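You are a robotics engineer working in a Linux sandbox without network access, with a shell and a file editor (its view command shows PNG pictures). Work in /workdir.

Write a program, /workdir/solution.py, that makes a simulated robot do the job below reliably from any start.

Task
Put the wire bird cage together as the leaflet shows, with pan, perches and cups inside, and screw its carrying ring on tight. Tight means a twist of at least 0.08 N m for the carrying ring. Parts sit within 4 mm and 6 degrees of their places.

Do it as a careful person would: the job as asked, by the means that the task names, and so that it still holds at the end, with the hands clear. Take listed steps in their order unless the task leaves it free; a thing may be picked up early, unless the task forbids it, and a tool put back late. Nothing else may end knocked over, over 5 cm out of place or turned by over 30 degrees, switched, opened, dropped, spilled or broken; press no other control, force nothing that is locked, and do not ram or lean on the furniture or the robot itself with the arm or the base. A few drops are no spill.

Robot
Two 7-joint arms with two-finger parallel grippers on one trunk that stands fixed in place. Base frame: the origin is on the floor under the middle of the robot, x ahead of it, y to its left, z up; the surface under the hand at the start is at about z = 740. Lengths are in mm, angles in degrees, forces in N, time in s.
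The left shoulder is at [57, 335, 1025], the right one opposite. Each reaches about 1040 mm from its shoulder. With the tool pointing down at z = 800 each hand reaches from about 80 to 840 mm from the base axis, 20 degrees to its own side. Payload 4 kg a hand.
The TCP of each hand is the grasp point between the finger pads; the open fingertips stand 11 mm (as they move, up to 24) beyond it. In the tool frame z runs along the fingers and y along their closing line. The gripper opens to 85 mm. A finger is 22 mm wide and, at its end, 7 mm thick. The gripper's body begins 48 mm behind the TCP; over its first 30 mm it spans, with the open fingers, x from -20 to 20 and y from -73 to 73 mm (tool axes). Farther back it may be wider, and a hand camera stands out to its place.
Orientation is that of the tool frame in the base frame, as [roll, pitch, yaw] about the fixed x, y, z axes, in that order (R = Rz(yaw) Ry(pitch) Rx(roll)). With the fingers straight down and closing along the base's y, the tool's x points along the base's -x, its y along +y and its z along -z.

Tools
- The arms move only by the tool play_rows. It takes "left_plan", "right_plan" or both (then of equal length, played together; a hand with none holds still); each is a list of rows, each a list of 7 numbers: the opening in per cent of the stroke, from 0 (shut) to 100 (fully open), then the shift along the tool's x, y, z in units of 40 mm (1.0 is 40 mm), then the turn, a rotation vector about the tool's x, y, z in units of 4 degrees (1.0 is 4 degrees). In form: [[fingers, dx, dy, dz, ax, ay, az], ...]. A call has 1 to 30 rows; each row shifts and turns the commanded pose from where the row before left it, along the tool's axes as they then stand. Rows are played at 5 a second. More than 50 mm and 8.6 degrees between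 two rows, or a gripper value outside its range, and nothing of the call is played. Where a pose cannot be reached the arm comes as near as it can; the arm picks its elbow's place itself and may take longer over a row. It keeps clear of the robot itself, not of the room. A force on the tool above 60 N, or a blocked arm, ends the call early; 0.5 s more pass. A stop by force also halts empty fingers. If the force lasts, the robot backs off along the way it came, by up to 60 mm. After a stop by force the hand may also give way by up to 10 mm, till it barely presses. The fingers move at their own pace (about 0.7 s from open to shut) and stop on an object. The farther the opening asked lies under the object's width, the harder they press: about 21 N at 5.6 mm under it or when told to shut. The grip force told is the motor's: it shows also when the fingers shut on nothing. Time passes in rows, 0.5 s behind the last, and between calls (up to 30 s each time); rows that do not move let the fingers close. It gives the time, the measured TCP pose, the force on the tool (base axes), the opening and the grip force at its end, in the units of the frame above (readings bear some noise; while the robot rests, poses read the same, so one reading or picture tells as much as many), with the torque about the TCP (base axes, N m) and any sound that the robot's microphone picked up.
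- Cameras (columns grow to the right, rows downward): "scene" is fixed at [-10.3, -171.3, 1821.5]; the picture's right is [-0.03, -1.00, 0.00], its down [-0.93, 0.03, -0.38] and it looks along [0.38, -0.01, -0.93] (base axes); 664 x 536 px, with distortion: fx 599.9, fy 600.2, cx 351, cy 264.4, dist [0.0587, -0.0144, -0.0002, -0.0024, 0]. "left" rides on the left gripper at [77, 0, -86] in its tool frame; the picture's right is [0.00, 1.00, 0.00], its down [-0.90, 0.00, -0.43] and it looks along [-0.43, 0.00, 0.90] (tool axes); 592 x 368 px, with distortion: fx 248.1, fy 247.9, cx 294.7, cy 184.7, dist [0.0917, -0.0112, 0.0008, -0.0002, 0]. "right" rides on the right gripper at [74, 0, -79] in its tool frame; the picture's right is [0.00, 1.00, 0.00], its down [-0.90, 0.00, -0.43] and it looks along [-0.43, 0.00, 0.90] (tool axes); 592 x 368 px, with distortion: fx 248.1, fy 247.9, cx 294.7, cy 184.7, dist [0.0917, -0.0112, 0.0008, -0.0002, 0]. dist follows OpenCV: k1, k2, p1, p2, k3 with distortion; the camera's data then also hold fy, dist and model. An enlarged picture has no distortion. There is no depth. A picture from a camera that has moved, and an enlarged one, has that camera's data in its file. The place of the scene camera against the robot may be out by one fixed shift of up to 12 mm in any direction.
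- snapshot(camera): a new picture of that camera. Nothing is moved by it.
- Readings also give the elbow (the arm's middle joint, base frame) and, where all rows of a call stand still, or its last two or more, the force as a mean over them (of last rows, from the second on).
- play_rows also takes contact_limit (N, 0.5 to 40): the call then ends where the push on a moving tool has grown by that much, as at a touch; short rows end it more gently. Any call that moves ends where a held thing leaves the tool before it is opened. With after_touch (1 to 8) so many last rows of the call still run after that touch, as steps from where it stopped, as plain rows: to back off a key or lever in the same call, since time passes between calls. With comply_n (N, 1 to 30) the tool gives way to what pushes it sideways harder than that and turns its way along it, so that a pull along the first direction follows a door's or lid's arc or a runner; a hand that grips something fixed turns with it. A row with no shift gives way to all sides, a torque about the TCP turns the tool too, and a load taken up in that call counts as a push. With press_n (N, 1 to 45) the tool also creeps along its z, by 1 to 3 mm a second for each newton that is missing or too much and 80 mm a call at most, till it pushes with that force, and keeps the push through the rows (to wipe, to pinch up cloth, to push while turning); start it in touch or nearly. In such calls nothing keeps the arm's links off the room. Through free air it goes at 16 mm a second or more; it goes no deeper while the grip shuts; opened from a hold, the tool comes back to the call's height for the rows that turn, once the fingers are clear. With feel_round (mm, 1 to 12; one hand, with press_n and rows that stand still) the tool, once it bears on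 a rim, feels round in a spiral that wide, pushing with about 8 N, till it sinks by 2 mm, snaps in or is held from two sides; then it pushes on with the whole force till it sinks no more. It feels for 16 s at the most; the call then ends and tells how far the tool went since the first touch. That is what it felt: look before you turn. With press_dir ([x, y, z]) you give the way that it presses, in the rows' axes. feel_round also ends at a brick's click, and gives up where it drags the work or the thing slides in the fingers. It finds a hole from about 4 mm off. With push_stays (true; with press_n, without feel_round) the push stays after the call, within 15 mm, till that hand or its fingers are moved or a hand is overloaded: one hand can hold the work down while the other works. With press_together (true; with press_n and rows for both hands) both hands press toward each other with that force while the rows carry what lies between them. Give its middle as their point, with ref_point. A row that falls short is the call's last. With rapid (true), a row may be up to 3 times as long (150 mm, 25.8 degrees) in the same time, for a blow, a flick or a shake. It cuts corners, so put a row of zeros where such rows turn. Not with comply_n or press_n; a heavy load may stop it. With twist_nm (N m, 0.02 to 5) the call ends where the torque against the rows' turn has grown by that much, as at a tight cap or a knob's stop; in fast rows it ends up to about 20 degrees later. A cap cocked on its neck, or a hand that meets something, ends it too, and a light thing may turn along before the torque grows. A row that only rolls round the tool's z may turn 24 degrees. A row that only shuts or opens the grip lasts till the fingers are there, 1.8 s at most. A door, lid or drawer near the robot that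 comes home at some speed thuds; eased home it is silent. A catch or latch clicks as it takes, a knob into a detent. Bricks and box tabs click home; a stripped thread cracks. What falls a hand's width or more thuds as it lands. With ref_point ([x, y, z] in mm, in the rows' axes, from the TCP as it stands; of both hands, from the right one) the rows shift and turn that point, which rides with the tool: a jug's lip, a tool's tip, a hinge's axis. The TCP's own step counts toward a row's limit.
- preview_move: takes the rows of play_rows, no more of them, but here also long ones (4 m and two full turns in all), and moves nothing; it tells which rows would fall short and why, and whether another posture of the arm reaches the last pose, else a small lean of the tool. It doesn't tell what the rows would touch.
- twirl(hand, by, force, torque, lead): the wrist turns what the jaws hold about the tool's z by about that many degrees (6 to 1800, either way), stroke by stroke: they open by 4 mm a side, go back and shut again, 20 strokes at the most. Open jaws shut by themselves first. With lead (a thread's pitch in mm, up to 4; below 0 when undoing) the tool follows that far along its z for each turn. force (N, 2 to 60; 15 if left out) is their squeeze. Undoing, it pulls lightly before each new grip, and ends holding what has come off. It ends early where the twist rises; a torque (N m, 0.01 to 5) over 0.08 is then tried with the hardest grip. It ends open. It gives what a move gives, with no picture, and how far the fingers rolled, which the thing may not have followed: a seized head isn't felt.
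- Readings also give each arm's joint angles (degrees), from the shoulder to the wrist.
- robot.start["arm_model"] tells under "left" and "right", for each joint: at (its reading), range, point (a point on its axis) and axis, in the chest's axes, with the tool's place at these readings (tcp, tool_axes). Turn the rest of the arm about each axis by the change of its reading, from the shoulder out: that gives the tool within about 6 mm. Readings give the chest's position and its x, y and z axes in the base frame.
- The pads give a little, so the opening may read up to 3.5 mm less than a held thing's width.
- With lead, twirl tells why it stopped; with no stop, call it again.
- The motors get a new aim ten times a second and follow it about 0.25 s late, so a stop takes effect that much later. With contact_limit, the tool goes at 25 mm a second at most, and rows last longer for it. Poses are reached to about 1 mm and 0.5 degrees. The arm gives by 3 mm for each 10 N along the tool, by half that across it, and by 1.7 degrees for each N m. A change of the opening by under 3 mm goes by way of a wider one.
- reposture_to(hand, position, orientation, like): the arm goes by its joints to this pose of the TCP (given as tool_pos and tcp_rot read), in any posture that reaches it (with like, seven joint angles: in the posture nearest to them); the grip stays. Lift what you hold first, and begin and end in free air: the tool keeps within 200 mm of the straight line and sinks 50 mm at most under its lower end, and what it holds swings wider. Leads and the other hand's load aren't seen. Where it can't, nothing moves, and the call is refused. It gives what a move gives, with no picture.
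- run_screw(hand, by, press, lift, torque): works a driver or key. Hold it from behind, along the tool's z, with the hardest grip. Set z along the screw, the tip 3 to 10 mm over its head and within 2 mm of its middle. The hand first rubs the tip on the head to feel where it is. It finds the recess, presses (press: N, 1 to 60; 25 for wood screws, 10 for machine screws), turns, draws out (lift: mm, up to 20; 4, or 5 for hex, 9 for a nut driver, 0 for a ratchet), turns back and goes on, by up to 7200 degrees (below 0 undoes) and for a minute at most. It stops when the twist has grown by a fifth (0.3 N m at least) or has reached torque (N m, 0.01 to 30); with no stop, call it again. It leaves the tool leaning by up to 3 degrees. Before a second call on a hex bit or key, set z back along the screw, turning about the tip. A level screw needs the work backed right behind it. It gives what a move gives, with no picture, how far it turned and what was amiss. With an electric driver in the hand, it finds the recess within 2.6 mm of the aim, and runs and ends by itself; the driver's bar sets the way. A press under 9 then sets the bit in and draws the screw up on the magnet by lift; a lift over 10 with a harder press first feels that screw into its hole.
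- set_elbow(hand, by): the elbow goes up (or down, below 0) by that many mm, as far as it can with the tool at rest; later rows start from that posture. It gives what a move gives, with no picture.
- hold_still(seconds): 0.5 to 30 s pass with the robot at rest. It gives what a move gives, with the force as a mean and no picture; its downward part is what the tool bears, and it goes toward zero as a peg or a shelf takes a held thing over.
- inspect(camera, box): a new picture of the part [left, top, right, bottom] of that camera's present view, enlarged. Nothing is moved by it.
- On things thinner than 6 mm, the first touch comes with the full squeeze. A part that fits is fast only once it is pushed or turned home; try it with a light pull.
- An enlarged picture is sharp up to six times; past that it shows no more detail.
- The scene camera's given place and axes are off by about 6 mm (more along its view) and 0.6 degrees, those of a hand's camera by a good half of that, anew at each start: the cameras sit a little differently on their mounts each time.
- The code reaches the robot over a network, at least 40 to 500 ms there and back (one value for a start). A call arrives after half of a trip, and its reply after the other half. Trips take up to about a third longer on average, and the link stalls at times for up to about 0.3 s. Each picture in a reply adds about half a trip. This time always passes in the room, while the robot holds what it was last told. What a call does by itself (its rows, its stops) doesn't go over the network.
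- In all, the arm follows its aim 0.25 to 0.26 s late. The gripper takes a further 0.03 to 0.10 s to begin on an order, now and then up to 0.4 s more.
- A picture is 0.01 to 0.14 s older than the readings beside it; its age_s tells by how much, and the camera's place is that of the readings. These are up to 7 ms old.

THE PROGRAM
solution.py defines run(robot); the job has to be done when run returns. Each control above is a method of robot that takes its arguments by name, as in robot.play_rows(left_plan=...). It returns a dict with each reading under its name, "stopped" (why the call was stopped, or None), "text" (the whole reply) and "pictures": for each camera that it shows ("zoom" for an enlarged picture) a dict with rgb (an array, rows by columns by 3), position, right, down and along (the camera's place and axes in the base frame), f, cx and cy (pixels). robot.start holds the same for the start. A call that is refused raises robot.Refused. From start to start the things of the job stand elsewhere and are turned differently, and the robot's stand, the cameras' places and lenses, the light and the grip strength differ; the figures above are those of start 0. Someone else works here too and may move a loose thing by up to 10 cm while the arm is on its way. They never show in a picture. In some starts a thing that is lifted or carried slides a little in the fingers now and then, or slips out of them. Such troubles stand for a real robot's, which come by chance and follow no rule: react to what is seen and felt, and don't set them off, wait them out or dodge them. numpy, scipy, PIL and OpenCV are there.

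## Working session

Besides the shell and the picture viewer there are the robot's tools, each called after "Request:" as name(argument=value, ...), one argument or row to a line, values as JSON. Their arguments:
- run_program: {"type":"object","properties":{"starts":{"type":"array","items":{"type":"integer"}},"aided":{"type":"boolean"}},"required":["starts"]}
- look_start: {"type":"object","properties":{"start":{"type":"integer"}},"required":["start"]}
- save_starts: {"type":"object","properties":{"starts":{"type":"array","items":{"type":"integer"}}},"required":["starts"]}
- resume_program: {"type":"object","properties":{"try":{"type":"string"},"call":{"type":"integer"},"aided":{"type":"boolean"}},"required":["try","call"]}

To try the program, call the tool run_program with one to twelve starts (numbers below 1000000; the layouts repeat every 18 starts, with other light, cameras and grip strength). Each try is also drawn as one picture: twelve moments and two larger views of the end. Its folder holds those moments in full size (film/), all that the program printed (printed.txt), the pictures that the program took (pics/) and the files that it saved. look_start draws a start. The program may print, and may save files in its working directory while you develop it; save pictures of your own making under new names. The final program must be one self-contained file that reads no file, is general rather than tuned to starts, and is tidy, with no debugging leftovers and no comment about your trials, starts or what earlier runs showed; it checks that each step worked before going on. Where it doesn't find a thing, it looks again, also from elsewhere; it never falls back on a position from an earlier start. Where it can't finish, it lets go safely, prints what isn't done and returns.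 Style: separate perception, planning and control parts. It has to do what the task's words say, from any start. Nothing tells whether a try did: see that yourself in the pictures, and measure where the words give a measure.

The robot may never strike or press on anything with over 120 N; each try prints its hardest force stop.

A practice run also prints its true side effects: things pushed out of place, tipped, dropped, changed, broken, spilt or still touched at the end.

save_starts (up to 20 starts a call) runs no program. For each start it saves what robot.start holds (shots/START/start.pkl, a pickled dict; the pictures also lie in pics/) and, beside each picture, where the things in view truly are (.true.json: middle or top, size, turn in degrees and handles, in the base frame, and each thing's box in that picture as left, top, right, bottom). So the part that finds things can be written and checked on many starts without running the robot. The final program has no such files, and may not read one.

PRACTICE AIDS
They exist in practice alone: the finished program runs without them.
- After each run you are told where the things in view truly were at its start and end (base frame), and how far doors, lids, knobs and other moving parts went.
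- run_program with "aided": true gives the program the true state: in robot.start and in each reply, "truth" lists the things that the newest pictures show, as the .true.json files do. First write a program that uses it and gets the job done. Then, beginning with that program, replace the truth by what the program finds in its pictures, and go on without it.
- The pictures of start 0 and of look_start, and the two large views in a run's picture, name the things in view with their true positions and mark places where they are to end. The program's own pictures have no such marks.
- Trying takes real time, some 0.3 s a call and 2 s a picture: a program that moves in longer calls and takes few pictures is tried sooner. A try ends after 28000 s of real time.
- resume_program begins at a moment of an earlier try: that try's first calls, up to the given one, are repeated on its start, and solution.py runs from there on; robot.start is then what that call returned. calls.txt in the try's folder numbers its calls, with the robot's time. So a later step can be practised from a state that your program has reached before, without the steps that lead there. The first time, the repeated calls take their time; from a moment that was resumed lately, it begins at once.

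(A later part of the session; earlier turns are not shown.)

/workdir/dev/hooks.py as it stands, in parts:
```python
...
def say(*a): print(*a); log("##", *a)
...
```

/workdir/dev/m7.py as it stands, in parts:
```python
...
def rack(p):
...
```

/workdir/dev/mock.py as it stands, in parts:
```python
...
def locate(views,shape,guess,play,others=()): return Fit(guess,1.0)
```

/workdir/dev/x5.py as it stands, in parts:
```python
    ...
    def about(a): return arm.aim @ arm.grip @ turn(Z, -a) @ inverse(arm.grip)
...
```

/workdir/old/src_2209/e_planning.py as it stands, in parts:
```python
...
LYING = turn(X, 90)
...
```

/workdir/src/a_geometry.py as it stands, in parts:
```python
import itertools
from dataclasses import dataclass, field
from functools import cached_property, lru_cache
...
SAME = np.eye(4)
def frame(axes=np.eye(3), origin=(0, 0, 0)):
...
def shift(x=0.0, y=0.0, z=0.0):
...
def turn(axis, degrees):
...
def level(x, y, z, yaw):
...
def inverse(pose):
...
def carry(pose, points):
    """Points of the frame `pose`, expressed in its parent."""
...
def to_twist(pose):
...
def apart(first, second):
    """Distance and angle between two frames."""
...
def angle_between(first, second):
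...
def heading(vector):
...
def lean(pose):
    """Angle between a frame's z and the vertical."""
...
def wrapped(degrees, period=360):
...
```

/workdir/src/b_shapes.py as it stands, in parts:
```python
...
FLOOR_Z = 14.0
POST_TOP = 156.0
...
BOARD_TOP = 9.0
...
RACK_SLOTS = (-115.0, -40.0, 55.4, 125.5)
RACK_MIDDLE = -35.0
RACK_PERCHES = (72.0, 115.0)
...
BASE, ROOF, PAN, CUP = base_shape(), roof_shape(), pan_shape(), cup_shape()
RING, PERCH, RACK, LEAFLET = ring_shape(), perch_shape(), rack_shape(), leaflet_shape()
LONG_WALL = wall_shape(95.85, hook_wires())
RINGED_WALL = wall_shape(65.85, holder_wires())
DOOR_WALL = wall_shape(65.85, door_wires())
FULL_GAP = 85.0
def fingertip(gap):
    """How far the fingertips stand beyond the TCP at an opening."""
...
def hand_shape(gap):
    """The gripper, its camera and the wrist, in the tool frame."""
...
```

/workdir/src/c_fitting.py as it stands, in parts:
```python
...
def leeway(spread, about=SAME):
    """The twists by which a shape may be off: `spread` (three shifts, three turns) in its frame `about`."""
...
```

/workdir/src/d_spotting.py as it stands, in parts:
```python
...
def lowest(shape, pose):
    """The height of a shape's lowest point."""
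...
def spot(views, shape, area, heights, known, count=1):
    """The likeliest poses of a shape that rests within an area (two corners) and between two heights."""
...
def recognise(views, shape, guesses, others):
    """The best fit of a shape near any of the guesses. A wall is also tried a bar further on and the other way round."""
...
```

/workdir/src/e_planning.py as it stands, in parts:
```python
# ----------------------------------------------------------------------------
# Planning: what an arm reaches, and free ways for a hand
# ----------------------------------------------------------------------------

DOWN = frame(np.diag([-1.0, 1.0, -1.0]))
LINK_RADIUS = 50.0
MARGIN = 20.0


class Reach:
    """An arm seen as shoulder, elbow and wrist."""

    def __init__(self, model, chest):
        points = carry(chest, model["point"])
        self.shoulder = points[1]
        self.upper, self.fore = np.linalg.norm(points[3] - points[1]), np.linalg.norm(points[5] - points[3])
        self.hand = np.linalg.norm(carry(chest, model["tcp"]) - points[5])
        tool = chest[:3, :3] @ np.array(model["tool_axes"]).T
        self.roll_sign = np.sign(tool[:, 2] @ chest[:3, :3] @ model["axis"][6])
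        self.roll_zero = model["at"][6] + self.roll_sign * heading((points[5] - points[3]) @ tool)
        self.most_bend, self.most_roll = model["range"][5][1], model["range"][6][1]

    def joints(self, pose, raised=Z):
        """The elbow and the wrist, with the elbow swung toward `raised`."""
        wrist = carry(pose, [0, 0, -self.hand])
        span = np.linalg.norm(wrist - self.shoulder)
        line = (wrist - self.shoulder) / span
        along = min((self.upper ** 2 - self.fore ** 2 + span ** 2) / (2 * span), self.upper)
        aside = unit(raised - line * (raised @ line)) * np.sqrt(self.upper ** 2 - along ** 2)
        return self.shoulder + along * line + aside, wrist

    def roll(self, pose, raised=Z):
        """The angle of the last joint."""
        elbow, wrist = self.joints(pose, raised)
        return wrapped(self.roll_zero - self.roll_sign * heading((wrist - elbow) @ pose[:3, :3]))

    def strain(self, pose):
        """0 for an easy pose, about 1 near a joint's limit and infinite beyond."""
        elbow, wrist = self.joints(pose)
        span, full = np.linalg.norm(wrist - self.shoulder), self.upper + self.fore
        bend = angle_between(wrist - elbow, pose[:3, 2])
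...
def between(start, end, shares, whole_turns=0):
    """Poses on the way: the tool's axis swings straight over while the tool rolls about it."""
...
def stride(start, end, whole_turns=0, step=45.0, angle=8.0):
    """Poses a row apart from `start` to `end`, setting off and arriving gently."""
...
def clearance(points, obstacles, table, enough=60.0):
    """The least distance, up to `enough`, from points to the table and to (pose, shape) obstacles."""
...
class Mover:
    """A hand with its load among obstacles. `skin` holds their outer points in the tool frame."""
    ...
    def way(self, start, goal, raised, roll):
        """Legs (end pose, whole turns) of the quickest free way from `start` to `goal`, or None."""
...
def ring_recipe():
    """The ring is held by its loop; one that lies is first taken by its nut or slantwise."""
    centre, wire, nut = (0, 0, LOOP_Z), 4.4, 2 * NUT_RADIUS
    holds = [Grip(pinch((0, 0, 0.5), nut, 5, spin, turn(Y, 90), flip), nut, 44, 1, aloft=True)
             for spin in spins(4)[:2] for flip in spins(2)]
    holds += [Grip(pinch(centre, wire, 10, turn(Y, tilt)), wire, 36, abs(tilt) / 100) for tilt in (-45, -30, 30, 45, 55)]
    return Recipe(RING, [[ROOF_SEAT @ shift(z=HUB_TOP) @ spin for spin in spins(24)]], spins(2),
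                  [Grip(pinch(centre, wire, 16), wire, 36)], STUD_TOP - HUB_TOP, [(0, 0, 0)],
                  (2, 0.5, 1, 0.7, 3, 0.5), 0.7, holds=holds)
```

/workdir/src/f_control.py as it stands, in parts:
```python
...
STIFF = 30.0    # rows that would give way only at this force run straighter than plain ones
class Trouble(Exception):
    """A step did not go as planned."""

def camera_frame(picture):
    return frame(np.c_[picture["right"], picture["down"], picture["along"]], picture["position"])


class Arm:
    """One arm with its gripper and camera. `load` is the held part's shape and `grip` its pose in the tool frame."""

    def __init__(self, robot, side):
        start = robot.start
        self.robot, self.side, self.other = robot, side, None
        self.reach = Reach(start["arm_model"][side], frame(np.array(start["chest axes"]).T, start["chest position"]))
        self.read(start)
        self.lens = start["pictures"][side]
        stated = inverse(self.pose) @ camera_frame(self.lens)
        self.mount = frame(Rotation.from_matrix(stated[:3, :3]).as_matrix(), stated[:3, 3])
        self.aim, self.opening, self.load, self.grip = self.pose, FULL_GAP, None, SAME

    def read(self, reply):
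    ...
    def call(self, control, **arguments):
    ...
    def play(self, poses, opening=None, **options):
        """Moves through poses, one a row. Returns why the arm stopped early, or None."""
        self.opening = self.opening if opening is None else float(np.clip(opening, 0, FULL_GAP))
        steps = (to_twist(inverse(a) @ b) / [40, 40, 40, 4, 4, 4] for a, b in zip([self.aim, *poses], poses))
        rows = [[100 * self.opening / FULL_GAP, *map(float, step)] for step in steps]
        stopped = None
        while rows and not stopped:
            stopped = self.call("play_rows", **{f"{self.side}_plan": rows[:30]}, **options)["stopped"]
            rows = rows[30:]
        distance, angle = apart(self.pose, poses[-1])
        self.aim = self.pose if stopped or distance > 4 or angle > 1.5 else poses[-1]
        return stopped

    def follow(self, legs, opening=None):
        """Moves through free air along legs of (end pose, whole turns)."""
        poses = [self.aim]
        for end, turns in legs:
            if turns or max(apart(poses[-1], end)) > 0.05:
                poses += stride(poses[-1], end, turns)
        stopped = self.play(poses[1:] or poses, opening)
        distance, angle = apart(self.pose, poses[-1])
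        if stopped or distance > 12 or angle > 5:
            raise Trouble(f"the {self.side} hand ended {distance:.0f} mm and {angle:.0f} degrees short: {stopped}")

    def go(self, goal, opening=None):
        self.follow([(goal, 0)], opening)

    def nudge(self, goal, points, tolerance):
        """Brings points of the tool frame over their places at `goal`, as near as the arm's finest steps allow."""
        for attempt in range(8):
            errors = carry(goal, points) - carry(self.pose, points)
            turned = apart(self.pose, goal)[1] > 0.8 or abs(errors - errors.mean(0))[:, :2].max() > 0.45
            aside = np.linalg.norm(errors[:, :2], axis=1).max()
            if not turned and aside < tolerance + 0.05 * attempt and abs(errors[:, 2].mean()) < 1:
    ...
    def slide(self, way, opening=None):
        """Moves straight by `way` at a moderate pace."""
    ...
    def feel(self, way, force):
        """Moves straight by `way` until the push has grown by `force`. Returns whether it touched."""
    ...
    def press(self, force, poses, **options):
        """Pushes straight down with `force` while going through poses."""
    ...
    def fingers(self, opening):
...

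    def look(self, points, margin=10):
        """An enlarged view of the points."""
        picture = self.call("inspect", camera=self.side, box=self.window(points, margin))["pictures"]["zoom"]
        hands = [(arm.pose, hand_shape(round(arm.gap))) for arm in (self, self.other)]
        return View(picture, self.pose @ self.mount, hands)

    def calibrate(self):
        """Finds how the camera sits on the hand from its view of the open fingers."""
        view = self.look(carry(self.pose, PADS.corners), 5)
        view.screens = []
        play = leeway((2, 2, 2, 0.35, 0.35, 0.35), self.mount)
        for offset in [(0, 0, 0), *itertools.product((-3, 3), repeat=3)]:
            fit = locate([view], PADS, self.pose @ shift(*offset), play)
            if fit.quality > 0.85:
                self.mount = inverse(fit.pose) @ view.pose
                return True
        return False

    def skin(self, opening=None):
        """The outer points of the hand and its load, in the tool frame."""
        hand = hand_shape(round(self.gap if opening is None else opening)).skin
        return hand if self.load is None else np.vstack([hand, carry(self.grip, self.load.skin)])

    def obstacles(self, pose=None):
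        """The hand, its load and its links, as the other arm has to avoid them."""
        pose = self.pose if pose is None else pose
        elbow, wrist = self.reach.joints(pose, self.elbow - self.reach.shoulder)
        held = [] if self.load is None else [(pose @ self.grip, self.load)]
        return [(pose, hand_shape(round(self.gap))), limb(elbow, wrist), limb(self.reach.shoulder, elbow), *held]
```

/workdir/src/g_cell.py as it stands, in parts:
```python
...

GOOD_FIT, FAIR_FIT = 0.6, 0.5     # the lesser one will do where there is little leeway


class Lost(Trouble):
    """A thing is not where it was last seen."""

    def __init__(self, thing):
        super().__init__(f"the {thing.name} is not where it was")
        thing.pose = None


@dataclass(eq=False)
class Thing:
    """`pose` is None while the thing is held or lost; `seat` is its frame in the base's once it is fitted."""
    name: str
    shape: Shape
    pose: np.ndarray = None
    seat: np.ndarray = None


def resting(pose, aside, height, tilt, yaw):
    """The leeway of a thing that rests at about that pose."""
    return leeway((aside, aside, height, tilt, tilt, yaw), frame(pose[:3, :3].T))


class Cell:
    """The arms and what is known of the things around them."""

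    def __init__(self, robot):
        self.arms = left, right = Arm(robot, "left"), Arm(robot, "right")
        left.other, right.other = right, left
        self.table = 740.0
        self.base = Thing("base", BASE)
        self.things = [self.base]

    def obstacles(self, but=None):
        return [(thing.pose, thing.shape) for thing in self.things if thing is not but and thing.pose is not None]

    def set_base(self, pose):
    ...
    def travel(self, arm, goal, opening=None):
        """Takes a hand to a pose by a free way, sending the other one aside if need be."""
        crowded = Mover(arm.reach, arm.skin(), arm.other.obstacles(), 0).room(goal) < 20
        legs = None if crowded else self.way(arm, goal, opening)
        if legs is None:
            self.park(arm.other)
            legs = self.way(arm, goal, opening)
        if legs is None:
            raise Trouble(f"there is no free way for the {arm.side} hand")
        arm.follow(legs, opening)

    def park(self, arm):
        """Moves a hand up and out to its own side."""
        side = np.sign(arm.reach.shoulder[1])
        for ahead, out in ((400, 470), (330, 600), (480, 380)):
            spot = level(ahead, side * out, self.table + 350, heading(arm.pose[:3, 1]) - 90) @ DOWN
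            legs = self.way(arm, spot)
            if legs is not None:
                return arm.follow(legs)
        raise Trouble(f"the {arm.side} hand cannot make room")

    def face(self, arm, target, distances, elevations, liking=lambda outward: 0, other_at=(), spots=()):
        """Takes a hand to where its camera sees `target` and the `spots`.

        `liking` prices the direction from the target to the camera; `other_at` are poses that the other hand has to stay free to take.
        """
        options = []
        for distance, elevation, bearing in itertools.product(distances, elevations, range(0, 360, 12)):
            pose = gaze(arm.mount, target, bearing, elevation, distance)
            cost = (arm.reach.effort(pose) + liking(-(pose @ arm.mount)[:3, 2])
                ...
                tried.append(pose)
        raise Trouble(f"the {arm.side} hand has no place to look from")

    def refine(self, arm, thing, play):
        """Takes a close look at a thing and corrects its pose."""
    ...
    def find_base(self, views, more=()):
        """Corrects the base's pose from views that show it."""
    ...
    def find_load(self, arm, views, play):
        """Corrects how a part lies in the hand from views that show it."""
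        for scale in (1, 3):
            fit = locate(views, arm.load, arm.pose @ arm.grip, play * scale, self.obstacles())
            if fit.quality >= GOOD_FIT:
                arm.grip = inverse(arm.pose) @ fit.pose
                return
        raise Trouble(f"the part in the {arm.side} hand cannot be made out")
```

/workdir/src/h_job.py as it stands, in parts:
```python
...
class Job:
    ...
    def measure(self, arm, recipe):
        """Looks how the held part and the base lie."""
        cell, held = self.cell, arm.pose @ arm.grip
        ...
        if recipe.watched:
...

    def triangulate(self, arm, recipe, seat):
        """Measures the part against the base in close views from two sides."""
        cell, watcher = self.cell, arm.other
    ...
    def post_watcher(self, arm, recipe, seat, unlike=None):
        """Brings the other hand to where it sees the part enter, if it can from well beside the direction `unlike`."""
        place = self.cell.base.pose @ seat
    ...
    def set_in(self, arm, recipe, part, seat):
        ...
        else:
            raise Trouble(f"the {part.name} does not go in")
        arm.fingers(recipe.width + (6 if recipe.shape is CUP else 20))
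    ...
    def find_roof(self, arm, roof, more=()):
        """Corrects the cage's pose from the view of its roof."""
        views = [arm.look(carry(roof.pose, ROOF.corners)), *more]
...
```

```bash
cd /workdir; sed -i 's/pinch(centre, wire, 10, turn/pinch(centre, wire, 7, turn/' src/e_planning.py; python3 - <<'PYEOF'
s=open('src/f_control.py').read()
s=s.replace('''def camera_frame(picture):''','''class Lost(Trouble):
    """A thing is not where it was thought to be."""

    def __init__(self, thing, how="is not where it was"):
        super().__init__(f"the {thing.name} {how}")
        thing.leave()


@dataclass(eq=False)
class Thing:
    """`pose` is None while the thing is carried or lost; `seat` is its frame in the base's once it is fitted."""
    name: str
    shape: Shape
    pose: np.ndarray = None
    seat: np.ndarray = None
    last: np.ndarray = None

    def leave(self):
        """Keeps the pose only as the last one known."""
        if self.pose is not None:
            self.last, self.pose = self.pose, None


def camera_frame(picture):''')
s=s.replace('''`load` is the held part's shape and `grip` its pose in the tool frame."""''','''`load` is the held thing and `grip` its pose in the tool frame."""''')
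s=s.replace('''        self.aim, self.opening, self.load, self.grip = self.pose, FULL_GAP, None, SAME
''','''        self.aim, self.opening = self.pose, FULL_GAP
        self.load, self.grip, self.load_width = None, SAME, 0.0

    @property
    def held(self):
        """The pose of the load."""
        return self.pose @ self.grip
''')
s=s.replace('''        self.aim = self.pose if stopped or distance > 4 or angle > 1.5 else poses[-1]
        return stopped
''','''        self.aim = self.pose if stopped or distance > 4 or angle > 1.5 else poses[-1]
        for arm in (self, self.other):
            arm.mind_load(stopped or "")
        return stopped

    def mind_load(self, stopped):
        if self.load and (self.gap < 0.4 * self.load_width or f"{self.side} hand): the held thing left" in stopped):
            part, self.load = self.load, None
            part.pose = self.held
            raise Lost(part, "has slipped out of the fingers")

    def grasp(self, part, width):
        """Shuts the fingers on a part of that width."""
        self.fingers(0)
        if abs(self.gap - width) > np.clip(0.15 * width, 1.5, 3.6):
            raise Lost(part, "is not between the fingers")
        self.load, self.grip, self.load_width = part, inverse(self.pose) @ part.pose, self.gap
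        part.leave()

    def release(self, opening):
        self.load = None
        self.fingers(opening)
''')
s=s.replace("carry(self.grip, self.load.skin)","carry(self.grip, self.load.shape.skin)")
s=s.replace('''        """The hand, its load and its links, as the other arm has to avoid them."""''','''        """The hand and its links, and then its load, as the other arm has to avoid them."""''')
s=s.replace("[(pose @ self.grip, self.load)]","[(pose @ self.grip, self.load.shape)]")
s=s.replace("for offset in [(0, 0, 0), *itertools.product((-3, 3), repeat=3)]:","for offset in [(0, 0, 0), *itertools.product((-3, 3), (-3, 3), (-3, 3, 8))]:")
open('src/f_control.py','w').write(s)

s=open('src/g_cell.py').read()
a=s.index('class Lost'); b=s.index('class Cell')
s=s[:a]+s[b:]
s=s.replace('''        self.base = Thing("base", BASE)
        self.things = [self.base]

    def obstacles(self, but=None):
        return [(thing.pose, thing.shape) for thing in self.things if thing is not but and thing.pose is not None]
''','''        self.things = [Thing(name, shape) for name, shape in KIT]
        self.base, self.rack = self.one(BASE), self.one(RACK)

    def all(self, *shapes):
        return [thing for thing in self.things if thing.shape in shapes]

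    def one(self, shape):
        return self.all(shape)[0]

    def obstacles(self, but=None):
        return [(thing.pose, thing.shape) for thing in self.things if thing is not but and thing.pose is not None]
''')
s=s.replace('''GOOD_FIT, FAIR_FIT = 0.6, 0.5 ''','''KIT = [("leaflet", LEAFLET), ("base", BASE), ("rack", RACK), ("door wall", DOOR_WALL), ("ringed wall", RINGED_WALL),
       *[("long wall", LONG_WALL)] * 2, *[("perch", PERCH)] * 2, ("roof", ROOF), ("pan", PAN), *[("cup", CUP)] * 2,
       ("carrying ring", RING)]
GOOD_FIT, FAIR_FIT = 0.6, 0.5 ''')
s=s.replace('''        crowded = Mover(arm.reach, arm.skin(), arm.other.obstacles(), 0).room(goal) < 20
        legs = None if crowded else self.way(arm, goal, opening)
        if legs is None:
            self.park(arm.other)
''','''        idle = arm.other.load is None
        crowded = idle and Mover(arm.reach, arm.skin(), arm.other.obstacles(), 0).room(goal) < MARGIN
        legs = None if crowded else self.way(arm, goal, opening)
        if legs is None and idle:
            self.park(arm.other)
''')
s=s.replace('''    def face(self''','''    def back_off(self, arm, least=0):
        """Lifts a hand straight out of whatever it is in."""
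        mover = self.mover(arm)
        poses = ((height, shift(z=height) @ arm.pose) for height in range(least, 200, 20))
        arm.aim = arm.pose
        arm.slide(Z * next((height for height, pose in poses if mover.room(pose) > 12), least))

    def face(self''')
s=s.replace('''            fit = locate(views, arm.load, arm.pose @ arm.grip, play * scale, self.obstacles())
''','''            fit = locate(views, arm.load.shape, arm.held, play * scale, self.obstacles(arm.load))
''')
s=s.replace('''raise Trouble(f"the part in the {arm.side} hand cannot be made out")''','''raise Trouble(f"the {arm.load.name} in the {arm.side} hand cannot be made out")''')
s=s.rstrip('\n')+'''


# ----------------------------------------------------------------------------
# Control: looking for things
# ----------------------------------------------------------------------------

TABLE_AREA, BACKGROUND = ((200, -800), (850, 500)), ((620, -500), (1000, 400))
STATIONS = [("left", 420, 280, 0), ("left", 490, 280, 33), ("right", 420, -140, 0), ("right", 490, -140, 33),
            ("right", 490, -560, 33), ("right", 420, -560, 0)]


class Scout:
    """Finds things with the cameras on the hands."""

    def __init__(self, cell):
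        self.cell = cell

    def heights(self):
        """Things rest on the table, on a board or on the base."""
        return self.cell.table - 3, self.cell.table + FLOOR_Z

    def known(self, thing):
        """What else is in the pictures; the cage's parts go with the base."""
        return [(other.pose, other.shape) for other in self.cell.things if other is not thing and other.pose is not None
                and not (thing is self.cell.base and other.seat is not None)]

    def sweep(self):
        """Views of the whole table from above."""
        views = []
        for side, ahead, across, pitch in STATIONS:
            arm = next(arm for arm in self.cell.arms if arm.side == side)
            if arm.load is None:
                station = shift(ahead, across, self.cell.table + 350) @ turn(Y, -pitch) @ turn(Z, 180) @ DOWN
                self.cell.travel(arm, station, FULL_GAP)
                views.append(arm.look())
        return views

    def study(self, groups, distance, facing=None):
        """For each group of points, close views from two sides, both askew to the direction `facing` if it is given."""
        middle, views = np.vstack(groups).mean(0), [[] for _ in groups]
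        arms = sorted((arm for arm in self.cell.arms if arm.load is None),
                      key=lambda arm: np.linalg.norm(middle - arm.reach.shoulder))

        def liking(outward):
            askew = 0 if facing is None else (abs(wrapped(heading(outward) - facing, 180)) / 40 - 1) ** 2
            return askew + sum(max(32 - angle_between(outward, view.eye - middle), 0) / 8 for view in views[0])

        for arm in np.repeat(arms, 2):
            if len(views[0]) < 2:
                with contextlib.suppress(NoWay):
                    self.cell.face(arm, middle, (distance, distance + 60, distance + 140), (58, 50, 66), liking)
                    for seen, points in zip(views, groups):
                        seen.append(arm.look(points, 25))
        if not views[0]:
            raise NoWay("no hand has a place to look from")
        return views

    def accept(self, thing, fit):
        if fit.quality >= GOOD_FIT:
            thing.pose = fit.pose
            if thing is self.cell.base:
                turned = thing.last is not None and fit.pose[:3, 0] @ thing.last[:3, 0] < 0
                self.cell.set_base(fit.pose @ turn(Z, 180 * turned))
        return thing.pose is not None

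    def examine(self, thing, guess):
        """Looks closely whether a thing is near a guess."""
        shape, known = thing.shape, self.known(thing)
        facing = heading(guess[:3, 1]) if shape.fittings and lean(guess) < 45 else None
        views = self.study([carry(guess, shape.corners)], 240 + shape.radius, facing)[0]
        middle = carry(guess, shape.middle)[:2]
        guesses = spot(views, shape, (middle - 25, middle + 25), self.heights(), known, 4)
        return self.accept(thing, recognise(views, shape, [guess, *guesses], known))

    def search(self, thing, views, area, tries):
        """Examines the likeliest places in the views, one after the other."""
        ruled_out = []
        for _ in range(tries):
            guess = spot(views, thing.shape, area, self.heights(), self.known(thing) + ruled_out)[0]
            if self.examine(thing, guess):
                return True
            ruled_out.append((guess, thing.shape))
        return False

    def find(self, thing):
        """Looks for a thing where it last was, then round about and then all over the table."""
        if thing.last is not None:
            middle = np.array([*carry(thing.last, thing.shape.middle)[:2], self.cell.table])
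            around = middle + 170 * np.array([X, Y, -X, -Y])
            views = self.study([around], 400)[0]
            fit = recognise(views, thing.shape, [thing.last], self.known(thing))
            if fit.quality >= GOOD_FIT and self.examine(thing, fit.pose):
                return
            if self.search(thing, views, (around.min(0)[:2], around.max(0)[:2]), 2):
                return
        if not self.search(thing, self.sweep(), TABLE_AREA, 4):
            raise Trouble(f"the {thing.name} cannot be found")

    def take_stock(self):
        """Looks which of the walls and perches are in their places in the rack."""
        cell = self.cell
        parts = cell.all(DOOR_WALL, RINGED_WALL, LONG_WALL, PERCH)
        places = [shift(RACK_MIDDLE, y, BOARD_TOP) @ turn(X, -5) for y in RACK_SLOTS]
        places += [shift(x, -80, 24) @ LYING for x in RACK_PERCHES]
        for part, place in zip(parts, places):
            part.pose = cell.rack.pose @ place
        groups = [carry(part.pose, part.shape.corners) for part in parts]
        for part, views in zip(parts, self.study(groups, 400, heading(cell.rack.pose[:3, 1]))):
            guess, part.pose = part.pose, None
            self.accept(part, recognise(views, part.shape, [guess], self.known(part)))

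    def survey(self):
        """Finds the things on the table, the large ones first. What is missed here is looked for when it is needed."""
        cell, views = self.cell, self.sweep()
        for thing in cell.all(LEAFLET, BASE, RACK, ROOF, PAN):
            known, area = self.known(thing), BACKGROUND if thing.shape is LEAFLET else TABLE_AREA
            guess = spot(views, thing.shape, area, self.heights(), known)[0]
            fit = recognise(views, thing.shape, [guess], known)
            if thing.shape is LEAFLET:
                thing.pose = guess
            elif not self.accept(thing, fit) and not self.search(thing, views, area, 2):
                self.find(thing)
            if thing is cell.base:
                cell.table = thing.pose[2, 3]
            if thing is cell.rack:
                self.take_stock()
        for thing in cell.things:
            if thing.pose is None:
                self.search(thing, views, TABLE_AREA, 3)
'''
s=s.replace('''raise Trouble(f"there is no free way''','''raise NoWay(f"there is no free way''').replace('''raise Trouble(f"the {arm.side} hand cannot make room''','''raise NoWay(f"the {arm.side} hand cannot make room''').replace('''raise Trouble(f"the {arm.side} hand has no place''','''raise NoWay(f"the {arm.side} hand has no place''')
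open('src/g_cell.py','w').write(s)

s=open('src/f_control.py').read()
s=s.replace('''class Lost(Trouble):''','''class NoWay(Trouble):
    """A hand cannot get to where it is wanted."""


class Lost(Trouble):''')
s=s.replace('''    def look(self, points, margin=10):
        """An enlarged view of the points."""
        picture = self.call("inspect", camera=self.side, box=self.window(points, margin))["pictures"]["zoom"]
''','''    def look(self, points=None, margin=10):
        """An enlarged view of the points, or the camera's whole view."""
        window = [0, 0, *self.lens["rgb"].shape[1::-1]] if points is None else self.window(points, margin)
        picture = self.call("inspect", camera=self.side, box=window)["pictures"]["zoom"]
''')
open('src/f_control.py','w').write(s)
s=open('src/a_geometry.py').read()
s=s.replace("import itertools\n","import contextlib\nimport itertools\n")
open('src/a_geometry.py','w').write(s)
PYEOF
git -C /workdir status 2>/dev/null | head -2
cat > src/h_choosing.py <<'PYEOF'

# ----------------------------------------------------------------------------
# Planning: which hand takes which part, and where to
# ----------------------------------------------------------------------------

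STANDOFF, POISE = 60.0, 28.0


@dataclass
class Plan:
    """An arm takes a part, in a stance and with a grip, to a seat in the cage or else to a stage on the way."""
    cost: float
    recipe: Recipe
    part: Thing
    arm: Arm = None
    stance: np.ndarray = None
    grip: Grip = None
    seat: np.ndarray = None
    stage: np.ndarray = None


def hover(recipe, seat):
    """The height over a seat at which a part is clear of the cage."""
    return max(POST_TOP - carry(seat, recipe.shape.corners)[:, 2].min(), recipe.entry) + 22


def standoff(arm, grip, pose):
    """Where a hand takes its last look at a part before it goes in to `pose`."""
    return min((pose @ shift(0, side * grip.aside, -STANDOFF) for side in (-1, 1)), key=arm.reach.strain)


class Planner:
    def __init__(self, cell):
        self.cell = cell

    def free_places(self, recipe):
        taken = [thing.seat for thing in self.cell.things if thing.seat is not None]
        return [place for place in recipe.places if all(apart(seat, place[0])[0] > 10 for seat in taken)]

    def grip_effort(self, arm, grip, part, pose, more=()):
        """The effort of getting the fingers round a part that is at `pose`, with `more` obstacles about."""
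        cell, tool = self.cell, pose @ grip.pose
        outside = standoff(arm, grip, tool)
        effort = max(arm.reach.effort(tool), arm.reach.strain(outside))
        if not np.isfinite(effort):
            return np.inf
        floor = min(lowest(part.shape, pose), cell.table + BOARD_TOP)
        mover = Mover(arm.reach, hand_shape(round(grip.opening)).skin, [*cell.obstacles(part), *more], floor)
        room, beyond = min(mover.room(tool @ shift(z=-back)) for back in (0, POISE)), mover.room(outside)
        crowding = 3 * np.exp(-room / 4) + 2 * np.exp(-beyond / 12) if min(room, beyond) > -0.5 else np.inf
        return grip.price + effort + crowding + 4 * abs(tool[2, 1])

    def seat_effort(self, arm, recipe, seat, grip):
        pose = self.cell.base.pose @ seat @ grip.pose
        return max(arm.reach.effort(shift(z=height) @ pose) for height in (0, hover(recipe, seat)))

    def seatings(self, recipe, part, pose, arms, more=()):
        """For each free place, the easiest plan that sets in a part which is at `pose`."""
        places, base = self.free_places(recipe), self.cell.base.pose
        best = [Plan(np.inf, recipe, part) for _ in places]
        for arm, grip in itertools.product(arms, recipe.grips):
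            ends = [(self.seat_effort(arm, recipe, seat, grip), k, seat, arm.reach.roll(base @ seat @ grip.pose))
                    for k, place in enumerate(places) for seat in place]
            ends = [end for end in ends if np.isfinite(end[0])]
            for stance in recipe.stances if ends else ():
                tool = pose @ stance @ grip.pose
                start = self.grip_effort(arm, grip, part, pose @ stance, more) if lean(tool) > 125 else np.inf
                for effort, k, seat, last_roll in ends:
                    cost = start + effort + abs(arm.reach.roll(tool) - last_roll) / 500
                    if cost < best[k].cost:
                        best[k] = Plan(cost, recipe, part, arm, stance, grip, seat)
        return best

    def stages(self, aloft):
        """Upright poses from which a part can be taken anew: in the air, or where there is a flat, free spot."""
        cell, pan = self.cell, self.cell.one(PAN)
        if aloft:
            spots = [(x, y, cell.table + z) for x in (380, 480) for y in (-200, 0, 200) for z in (120, 240)]
        else:
            spots = [*carry(pan.last, [(-50, 0, 0), (0, 0, 0), (50, 0, 0)]),
                     *carry(cell.rack.pose, [(85, y, BOARD_TOP) for y in (50, 110)])]
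        return [level(*spot, yaw) for spot in spots for yaw in range(0, 360, 30)]

    def staging(self, recipe, part):
        """The easiest plan that brings a part to a stage from which it can be set in."""
        cell, options, plans = self.cell, [], []
        for arm, grip in itertools.product(cell.arms, recipe.holds):
            efforts = [self.grip_effort(arm, grip, part, part.pose @ stance) for stance in recipe.stances]
            for stage in self.stages(grip.aloft) if np.isfinite(min(efforts)) else ():
                cost = min(efforts) + arm.reach.effort(stage @ grip.pose) + apart(part.pose, stage)[0] / 2000
                options.append(Plan(cost, recipe, part, arm, recipe.stances[np.argmin(efforts)], grip, stage=stage))
        for plan in sorted(options, key=lambda plan: plan.cost):
            if len(plans) == 10 or not np.isfinite(plan.cost):
                break
            arm, stage, tool = plan.arm, plan.stage, plan.stage @ plan.grip.pose
            hand = Mover(arm.reach, hand_shape(round(plan.grip.opening)).skin, cell.obstacles(part), cell.table)
            load = clearance(carry(stage, part.shape.skin), cell.obstacles(part), -np.inf)
            room = min(hand.room(tool), hand.room(tool @ shift(z=-STANDOFF)))
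            if min(room, load) > 30 if plan.grip.aloft else room > 6 and load > -3:
                arms, more = ([arm.other], arm.obstacles(tool)) if plan.grip.aloft else (cell.arms, [])
                plan.cost += min(later.cost for later in self.seatings(recipe, part, stage, arms, more))
                plan.cost += 3 * np.exp(-room / 12)
                plans += [plan] if np.isfinite(plan.cost) else []
        if not plans:
            raise NoWay(f"no hand can take the {part.name} to its place")
        return min(plans, key=lambda plan: plan.cost)

    def choose(self, tasks):
        """The easiest plan for one of a step's (recipe, part) pairs that leaves the other part an easy one."""
        plans = {(i, k): plan for i, (recipe, part) in enumerate(tasks)
                 for k, plan in enumerate(self.seatings(recipe, part, part.pose, self.cell.arms))}

        def total(key):
            rest = (min(plan.cost, 20) for (i, k), plan in plans.items() if i != key[0] and k != key[1])
            return 1.1 * plans[key].cost + min(rest, default=0)

        plan = plans[min(plans, key=total)]
        return plan if np.isfinite(plan.cost) else self.staging(*tasks[0])
PYEOF
rm src/h_job.py
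cat > src/i_job.py <<'PYEOF'

# ----------------------------------------------------------------------------
# Control: taking parts and setting them into the cage
# ----------------------------------------------------------------------------

TIGHT = 0.2     # N m, well over the twist that is asked for


class Handler:
    """Carries out one plan."""

    def __init__(self, cell, plan):
        self.cell, self.plan, self.arm, self.part, self.recipe = cell, plan, plan.arm, plan.part, plan.recipe

    def pick(self):
        """Takes the part from where it rests, or from the other hand."""
        cell, arm, part, grip = self.cell, self.arm, self.part, self.plan.grip
        part.pose = part.pose @ self.plan.stance
        cell.travel(arm, standoff(arm, grip, part.pose @ grip.pose), grip.opening)
        cell.refine(arm, part)
        goal = part.pose @ grip.pose
        arm.aim = arm.pose
        arm.play(stride(arm.pose, goal @ shift(z=-POISE), step=25), grip.opening, comply_n=STIFF)
        arm.nudge(goal @ shift(z=-POISE), [(0, 0, 15)], min(1.5, (grip.opening - grip.width) / 6))
        if arm.feel(goal[:3, 3] - arm.pose[:3, 3], 4) and apart(arm.pose, goal)[0] > 6:
            raise Lost(part, "cannot be got at")
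        if carry(goal, [0, 0, fingertip(grip.width)])[2] < lowest(part.shape, part.pose) + 2 and lean(part.pose) > 45:
            arm.press(2.5, [arm.aim] * 5)
        arm.grasp(part, grip.width)

    def look_at_load(self):
        arm = self.arm
        view = arm.look(carry(arm.held, self.part.shape.corners), 15)
        with contextlib.suppress(Trouble):
            self.cell.find_load(arm, [view], leeway((1.5, 0.7, 1.5, 1, 2, 1), inverse(arm.grip)))

    def offer(self):
        """Holds the part out for the other hand."""
        self.look_at_load()
        self.cell.travel(self.arm, self.plan.stage @ inverse(self.arm.grip))
        self.part.pose = self.arm.held

    def let_go(self):
        arm = self.arm
        arm.release(self.plan.grip.opening)
        arm.slide(-STANDOFF * arm.pose[:3, 2])

    def put_down(self, pose):
        """Lowers the part till it stands at about that pose, and lets go."""
        arm = self.arm
        self.cell.travel(arm, shift(z=35) @ pose @ inverse(arm.grip))
        self.look_at_load()
        arm.nudge(shift(z=20) @ pose @ inverse(arm.grip), [arm.grip[:3, 3]], 2)
        if not arm.feel(-Z * 32, 2.5):
            raise Trouble(f"the {self.part.name} finds nothing to stand on")
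        arm.press(2.5, [arm.aim] * 4)
        self.part.pose = arm.held
        self.let_go()

    def seat_pose(self):
        return self.cell.base.pose @ self.plan.seat

    def height(self):
        """Of the held part over its seat."""
        return self.arm.held[2, 3] - self.seat_pose()[2, 3]

    def line_up(self, height, tolerance):
        goal = shift(z=height) @ self.seat_pose() @ inverse(self.arm.grip)
        self.arm.nudge(goal, carry(self.arm.grip, self.recipe.spots), tolerance)

    def post_watcher(self, unlike=None):
        """Brings the other hand to where it sees the part enter, if it can from well beside the direction `unlike`."""
        arm, place = self.arm, self.seat_pose()
        facing, entry = heading(place[:3, 0]), place @ shift(z=self.recipe.entry + 5)

        def liking(outward):
            sameness = 0 if unlike is None else max(32 - angle_between(outward, unlike), 0) / 5
            return (abs(wrapped(heading(outward) - facing, 180)) / 45 - 1.2) ** 2 + sameness

        elevations = (22, 28, 35) if self.part.shape is ROOF else (35, 42, 28, 20)
        self.cell.face(arm.other, entry[:3, 3], (350, 320, 390, 430), elevations, liking,
                       [arm.pose, place @ inverse(arm.grip)], carry(entry, self.recipe.spots))

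    def measure(self):
        """Looks how the held part and the base lie."""
        cell, arm, shape = self.cell, self.arm, self.part.shape
        part_points, base_points = carry(arm.held, shape.corners), carry(cell.base.pose, BASE.corners)
        if self.recipe.watched:
            part_view = base_view = arm.other.look(np.vstack([part_points, base_points]))
        else:
            part_view, base_view = arm.look(part_points), arm.look(base_points)
        cell.find_load(arm, [part_view], leeway(self.recipe.slack, inverse(arm.grip)))
        cell.find_base([base_view], [(arm.held, shape)])

    def triangulate(self):
        """Measures the part against the base in close views from two sides."""
        cell, arm, watcher = self.cell, self.arm, self.arm.other
        entry = self.seat_pose() @ shift(z=self.recipe.entry)

        def close_views():
            return [watcher.look([carry(arm.held, spot), carry(entry, spot)], 25) for spot in self.recipe.spots]

        views = close_views()
        with contextlib.suppress(NoWay):
            self.post_watcher(unlike=-(watcher.pose @ watcher.mount)[:3, 2])
            views += close_views()
        cell.find_load(arm, views, leeway((2, 2, 2, 0.6, 0.6, 0.6)))
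        cell.find_base(views, [(arm.held, self.part.shape)])

    def lower(self):
        """Takes the lined-up part down to its seat. Returns whether it got there."""
        arm, entry, slides = self.arm, self.recipe.entry, self.part.shape.fittings is not None
        touched = arm.feel(-Z * (self.height() - (entry - 12 if slides else 1)), 3)
        if touched and self.recipe.watched and self.height() > entry - 4:
            say("felt at", to_twist(inverse(self.seat_pose()) @ arm.held))
            arm.press(4, [arm.aim] * 3, feel_round=3)
        if slides:
            if self.height() > entry - 5:
                return False
            arm.slide(-Z * (self.height() - 22))
            arm.feel(-Z * (self.height() - 2), 6)
        arm.press(4, [arm.aim] * 6)
        if 2.5 <= self.height() < 15:
            self.measure()
        say("landed", to_twist(inverse(self.seat_pose()) @ arm.held), arm.force)
        return self.height() < 2.5

    def set_in(self):
        cell, arm, recipe, part = self.cell, self.arm, self.recipe, self.part
        clear = hover(recipe, self.plan.seat)
        cell.travel(arm, shift(z=clear) @ self.seat_pose() @ inverse(arm.grip))
        if recipe.watched:
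            self.post_watcher()
        ready = recipe.entry + 7 if recipe.watched else clear - 12
        for _ in range(3):
            self.measure()
            if recipe.watched:
                if self.height() > clear - 20:
                    self.line_up(clear - 15, 1.2 if part.shape is PAN else 2)
                if part.shape is PAN:
                    arm.feel(Z * (ready - self.height()), 3)
                self.triangulate()
            self.line_up(ready, recipe.play)
            if self.lower():
                break
            say("stuck", to_twist(inverse(self.seat_pose()) @ arm.held))
            arm.slide(Z * (ready - self.height()))
        else:
            raise Trouble(f"the {part.name} does not go in")
        part.seat, part.pose = self.plan.seat, self.seat_pose()
        arm.release(self.plan.grip.width + (6 if part.shape is CUP else 20))
        arm.slide(Z * max(cell.base.pose[2, 3] + POST_TOP + (60 if recipe.watched else 100) - arm.pose[2, 3], 45))

    def find_roof(self, more=()):
        """Corrects the cage's pose from the view of its roof."""
        arm, roof = self.arm, self.cell.one(ROOF)
        views = [arm.look(carry(roof.pose, ROOF.corners)), *more]
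        fit = locate(views, ROOF, roof.pose, resting(roof.pose, 2, 1.5, 0.3, 0.7), [(arm.held, RING)])
        if fit.quality < GOOD_FIT:
            raise Lost(self.cell.base)
        self.cell.set_base(fit.pose @ inverse(roof.seat))

    def onto_stud(self):
        """Sets the ring on the roof's stud, turned so that the wrist has a half turn in hand."""
        cell, arm = self.cell, self.arm
        self.plan.seat = min(self.recipe.places[0], key=lambda seat: max(
            abs(arm.reach.roll(cell.base.pose @ seat @ turn(Z, -angle) @ inverse(arm.grip))) for angle in (0, 90, 180)))
        cell.travel(arm, shift(z=30) @ self.seat_pose() @ inverse(arm.grip))
        view = arm.look(carry(arm.held, RING.corners), 25)
        cell.find_load(arm, [view], leeway(self.recipe.slack, inverse(arm.grip)))
        self.find_roof([view])
        self.line_up(15, self.recipe.play)
        arm.feel(-Z * 14, 3)
        arm.press(5, [arm.aim] * 4)
        if self.height() > self.recipe.entry - 1.5:
            arm.press(4, [arm.aim] * 3, feel_round=2.5)
        if not 2 < self.height() < self.recipe.entry:
            raise Trouble("the carrying ring does not go onto the stud")

    def screw_on(self):
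        """Turns the ring by half turns till it is down and the twist holds."""
        arm, ring = self.arm, self.part
        self.onto_stud()
        start = self.height()

        def turned(angles):
            return [arm.aim @ arm.grip @ turn(Z, -angle) @ inverse(arm.grip) for angle in angles]

        for stroke in range(24):
            begun = arm.pose
            stopped = arm.press(5, turned(range(10, 181, 10)), twist_nm=0.15)
            for _ in range(6 if stopped or arm.moment[2] > 0.15 else 0):
                if arm.moment[2] < TIGHT:
                    arm.press(5, turned((1, 2, 2, 2)))
            say("stroke", stroke, round(self.height(), 2), arm.force, arm.moment, arm.gap, (stopped or "")[:60])
            if arm.moment[2] >= TIGHT:
                break
            if stroke == 5 and start - self.height() < 1:
                raise Trouble("the carrying ring does not take the thread")
            ring.pose = arm.held
            arm.release(50)
            arm.play(between(arm.aim, frame(begun[:3, :3], arm.aim[:3, 3]), np.linspace(0, 1, 10)[1:]))
            arm.grasp(ring, self.plan.grip.width)
PYEOF
```

```text
(no output)
```

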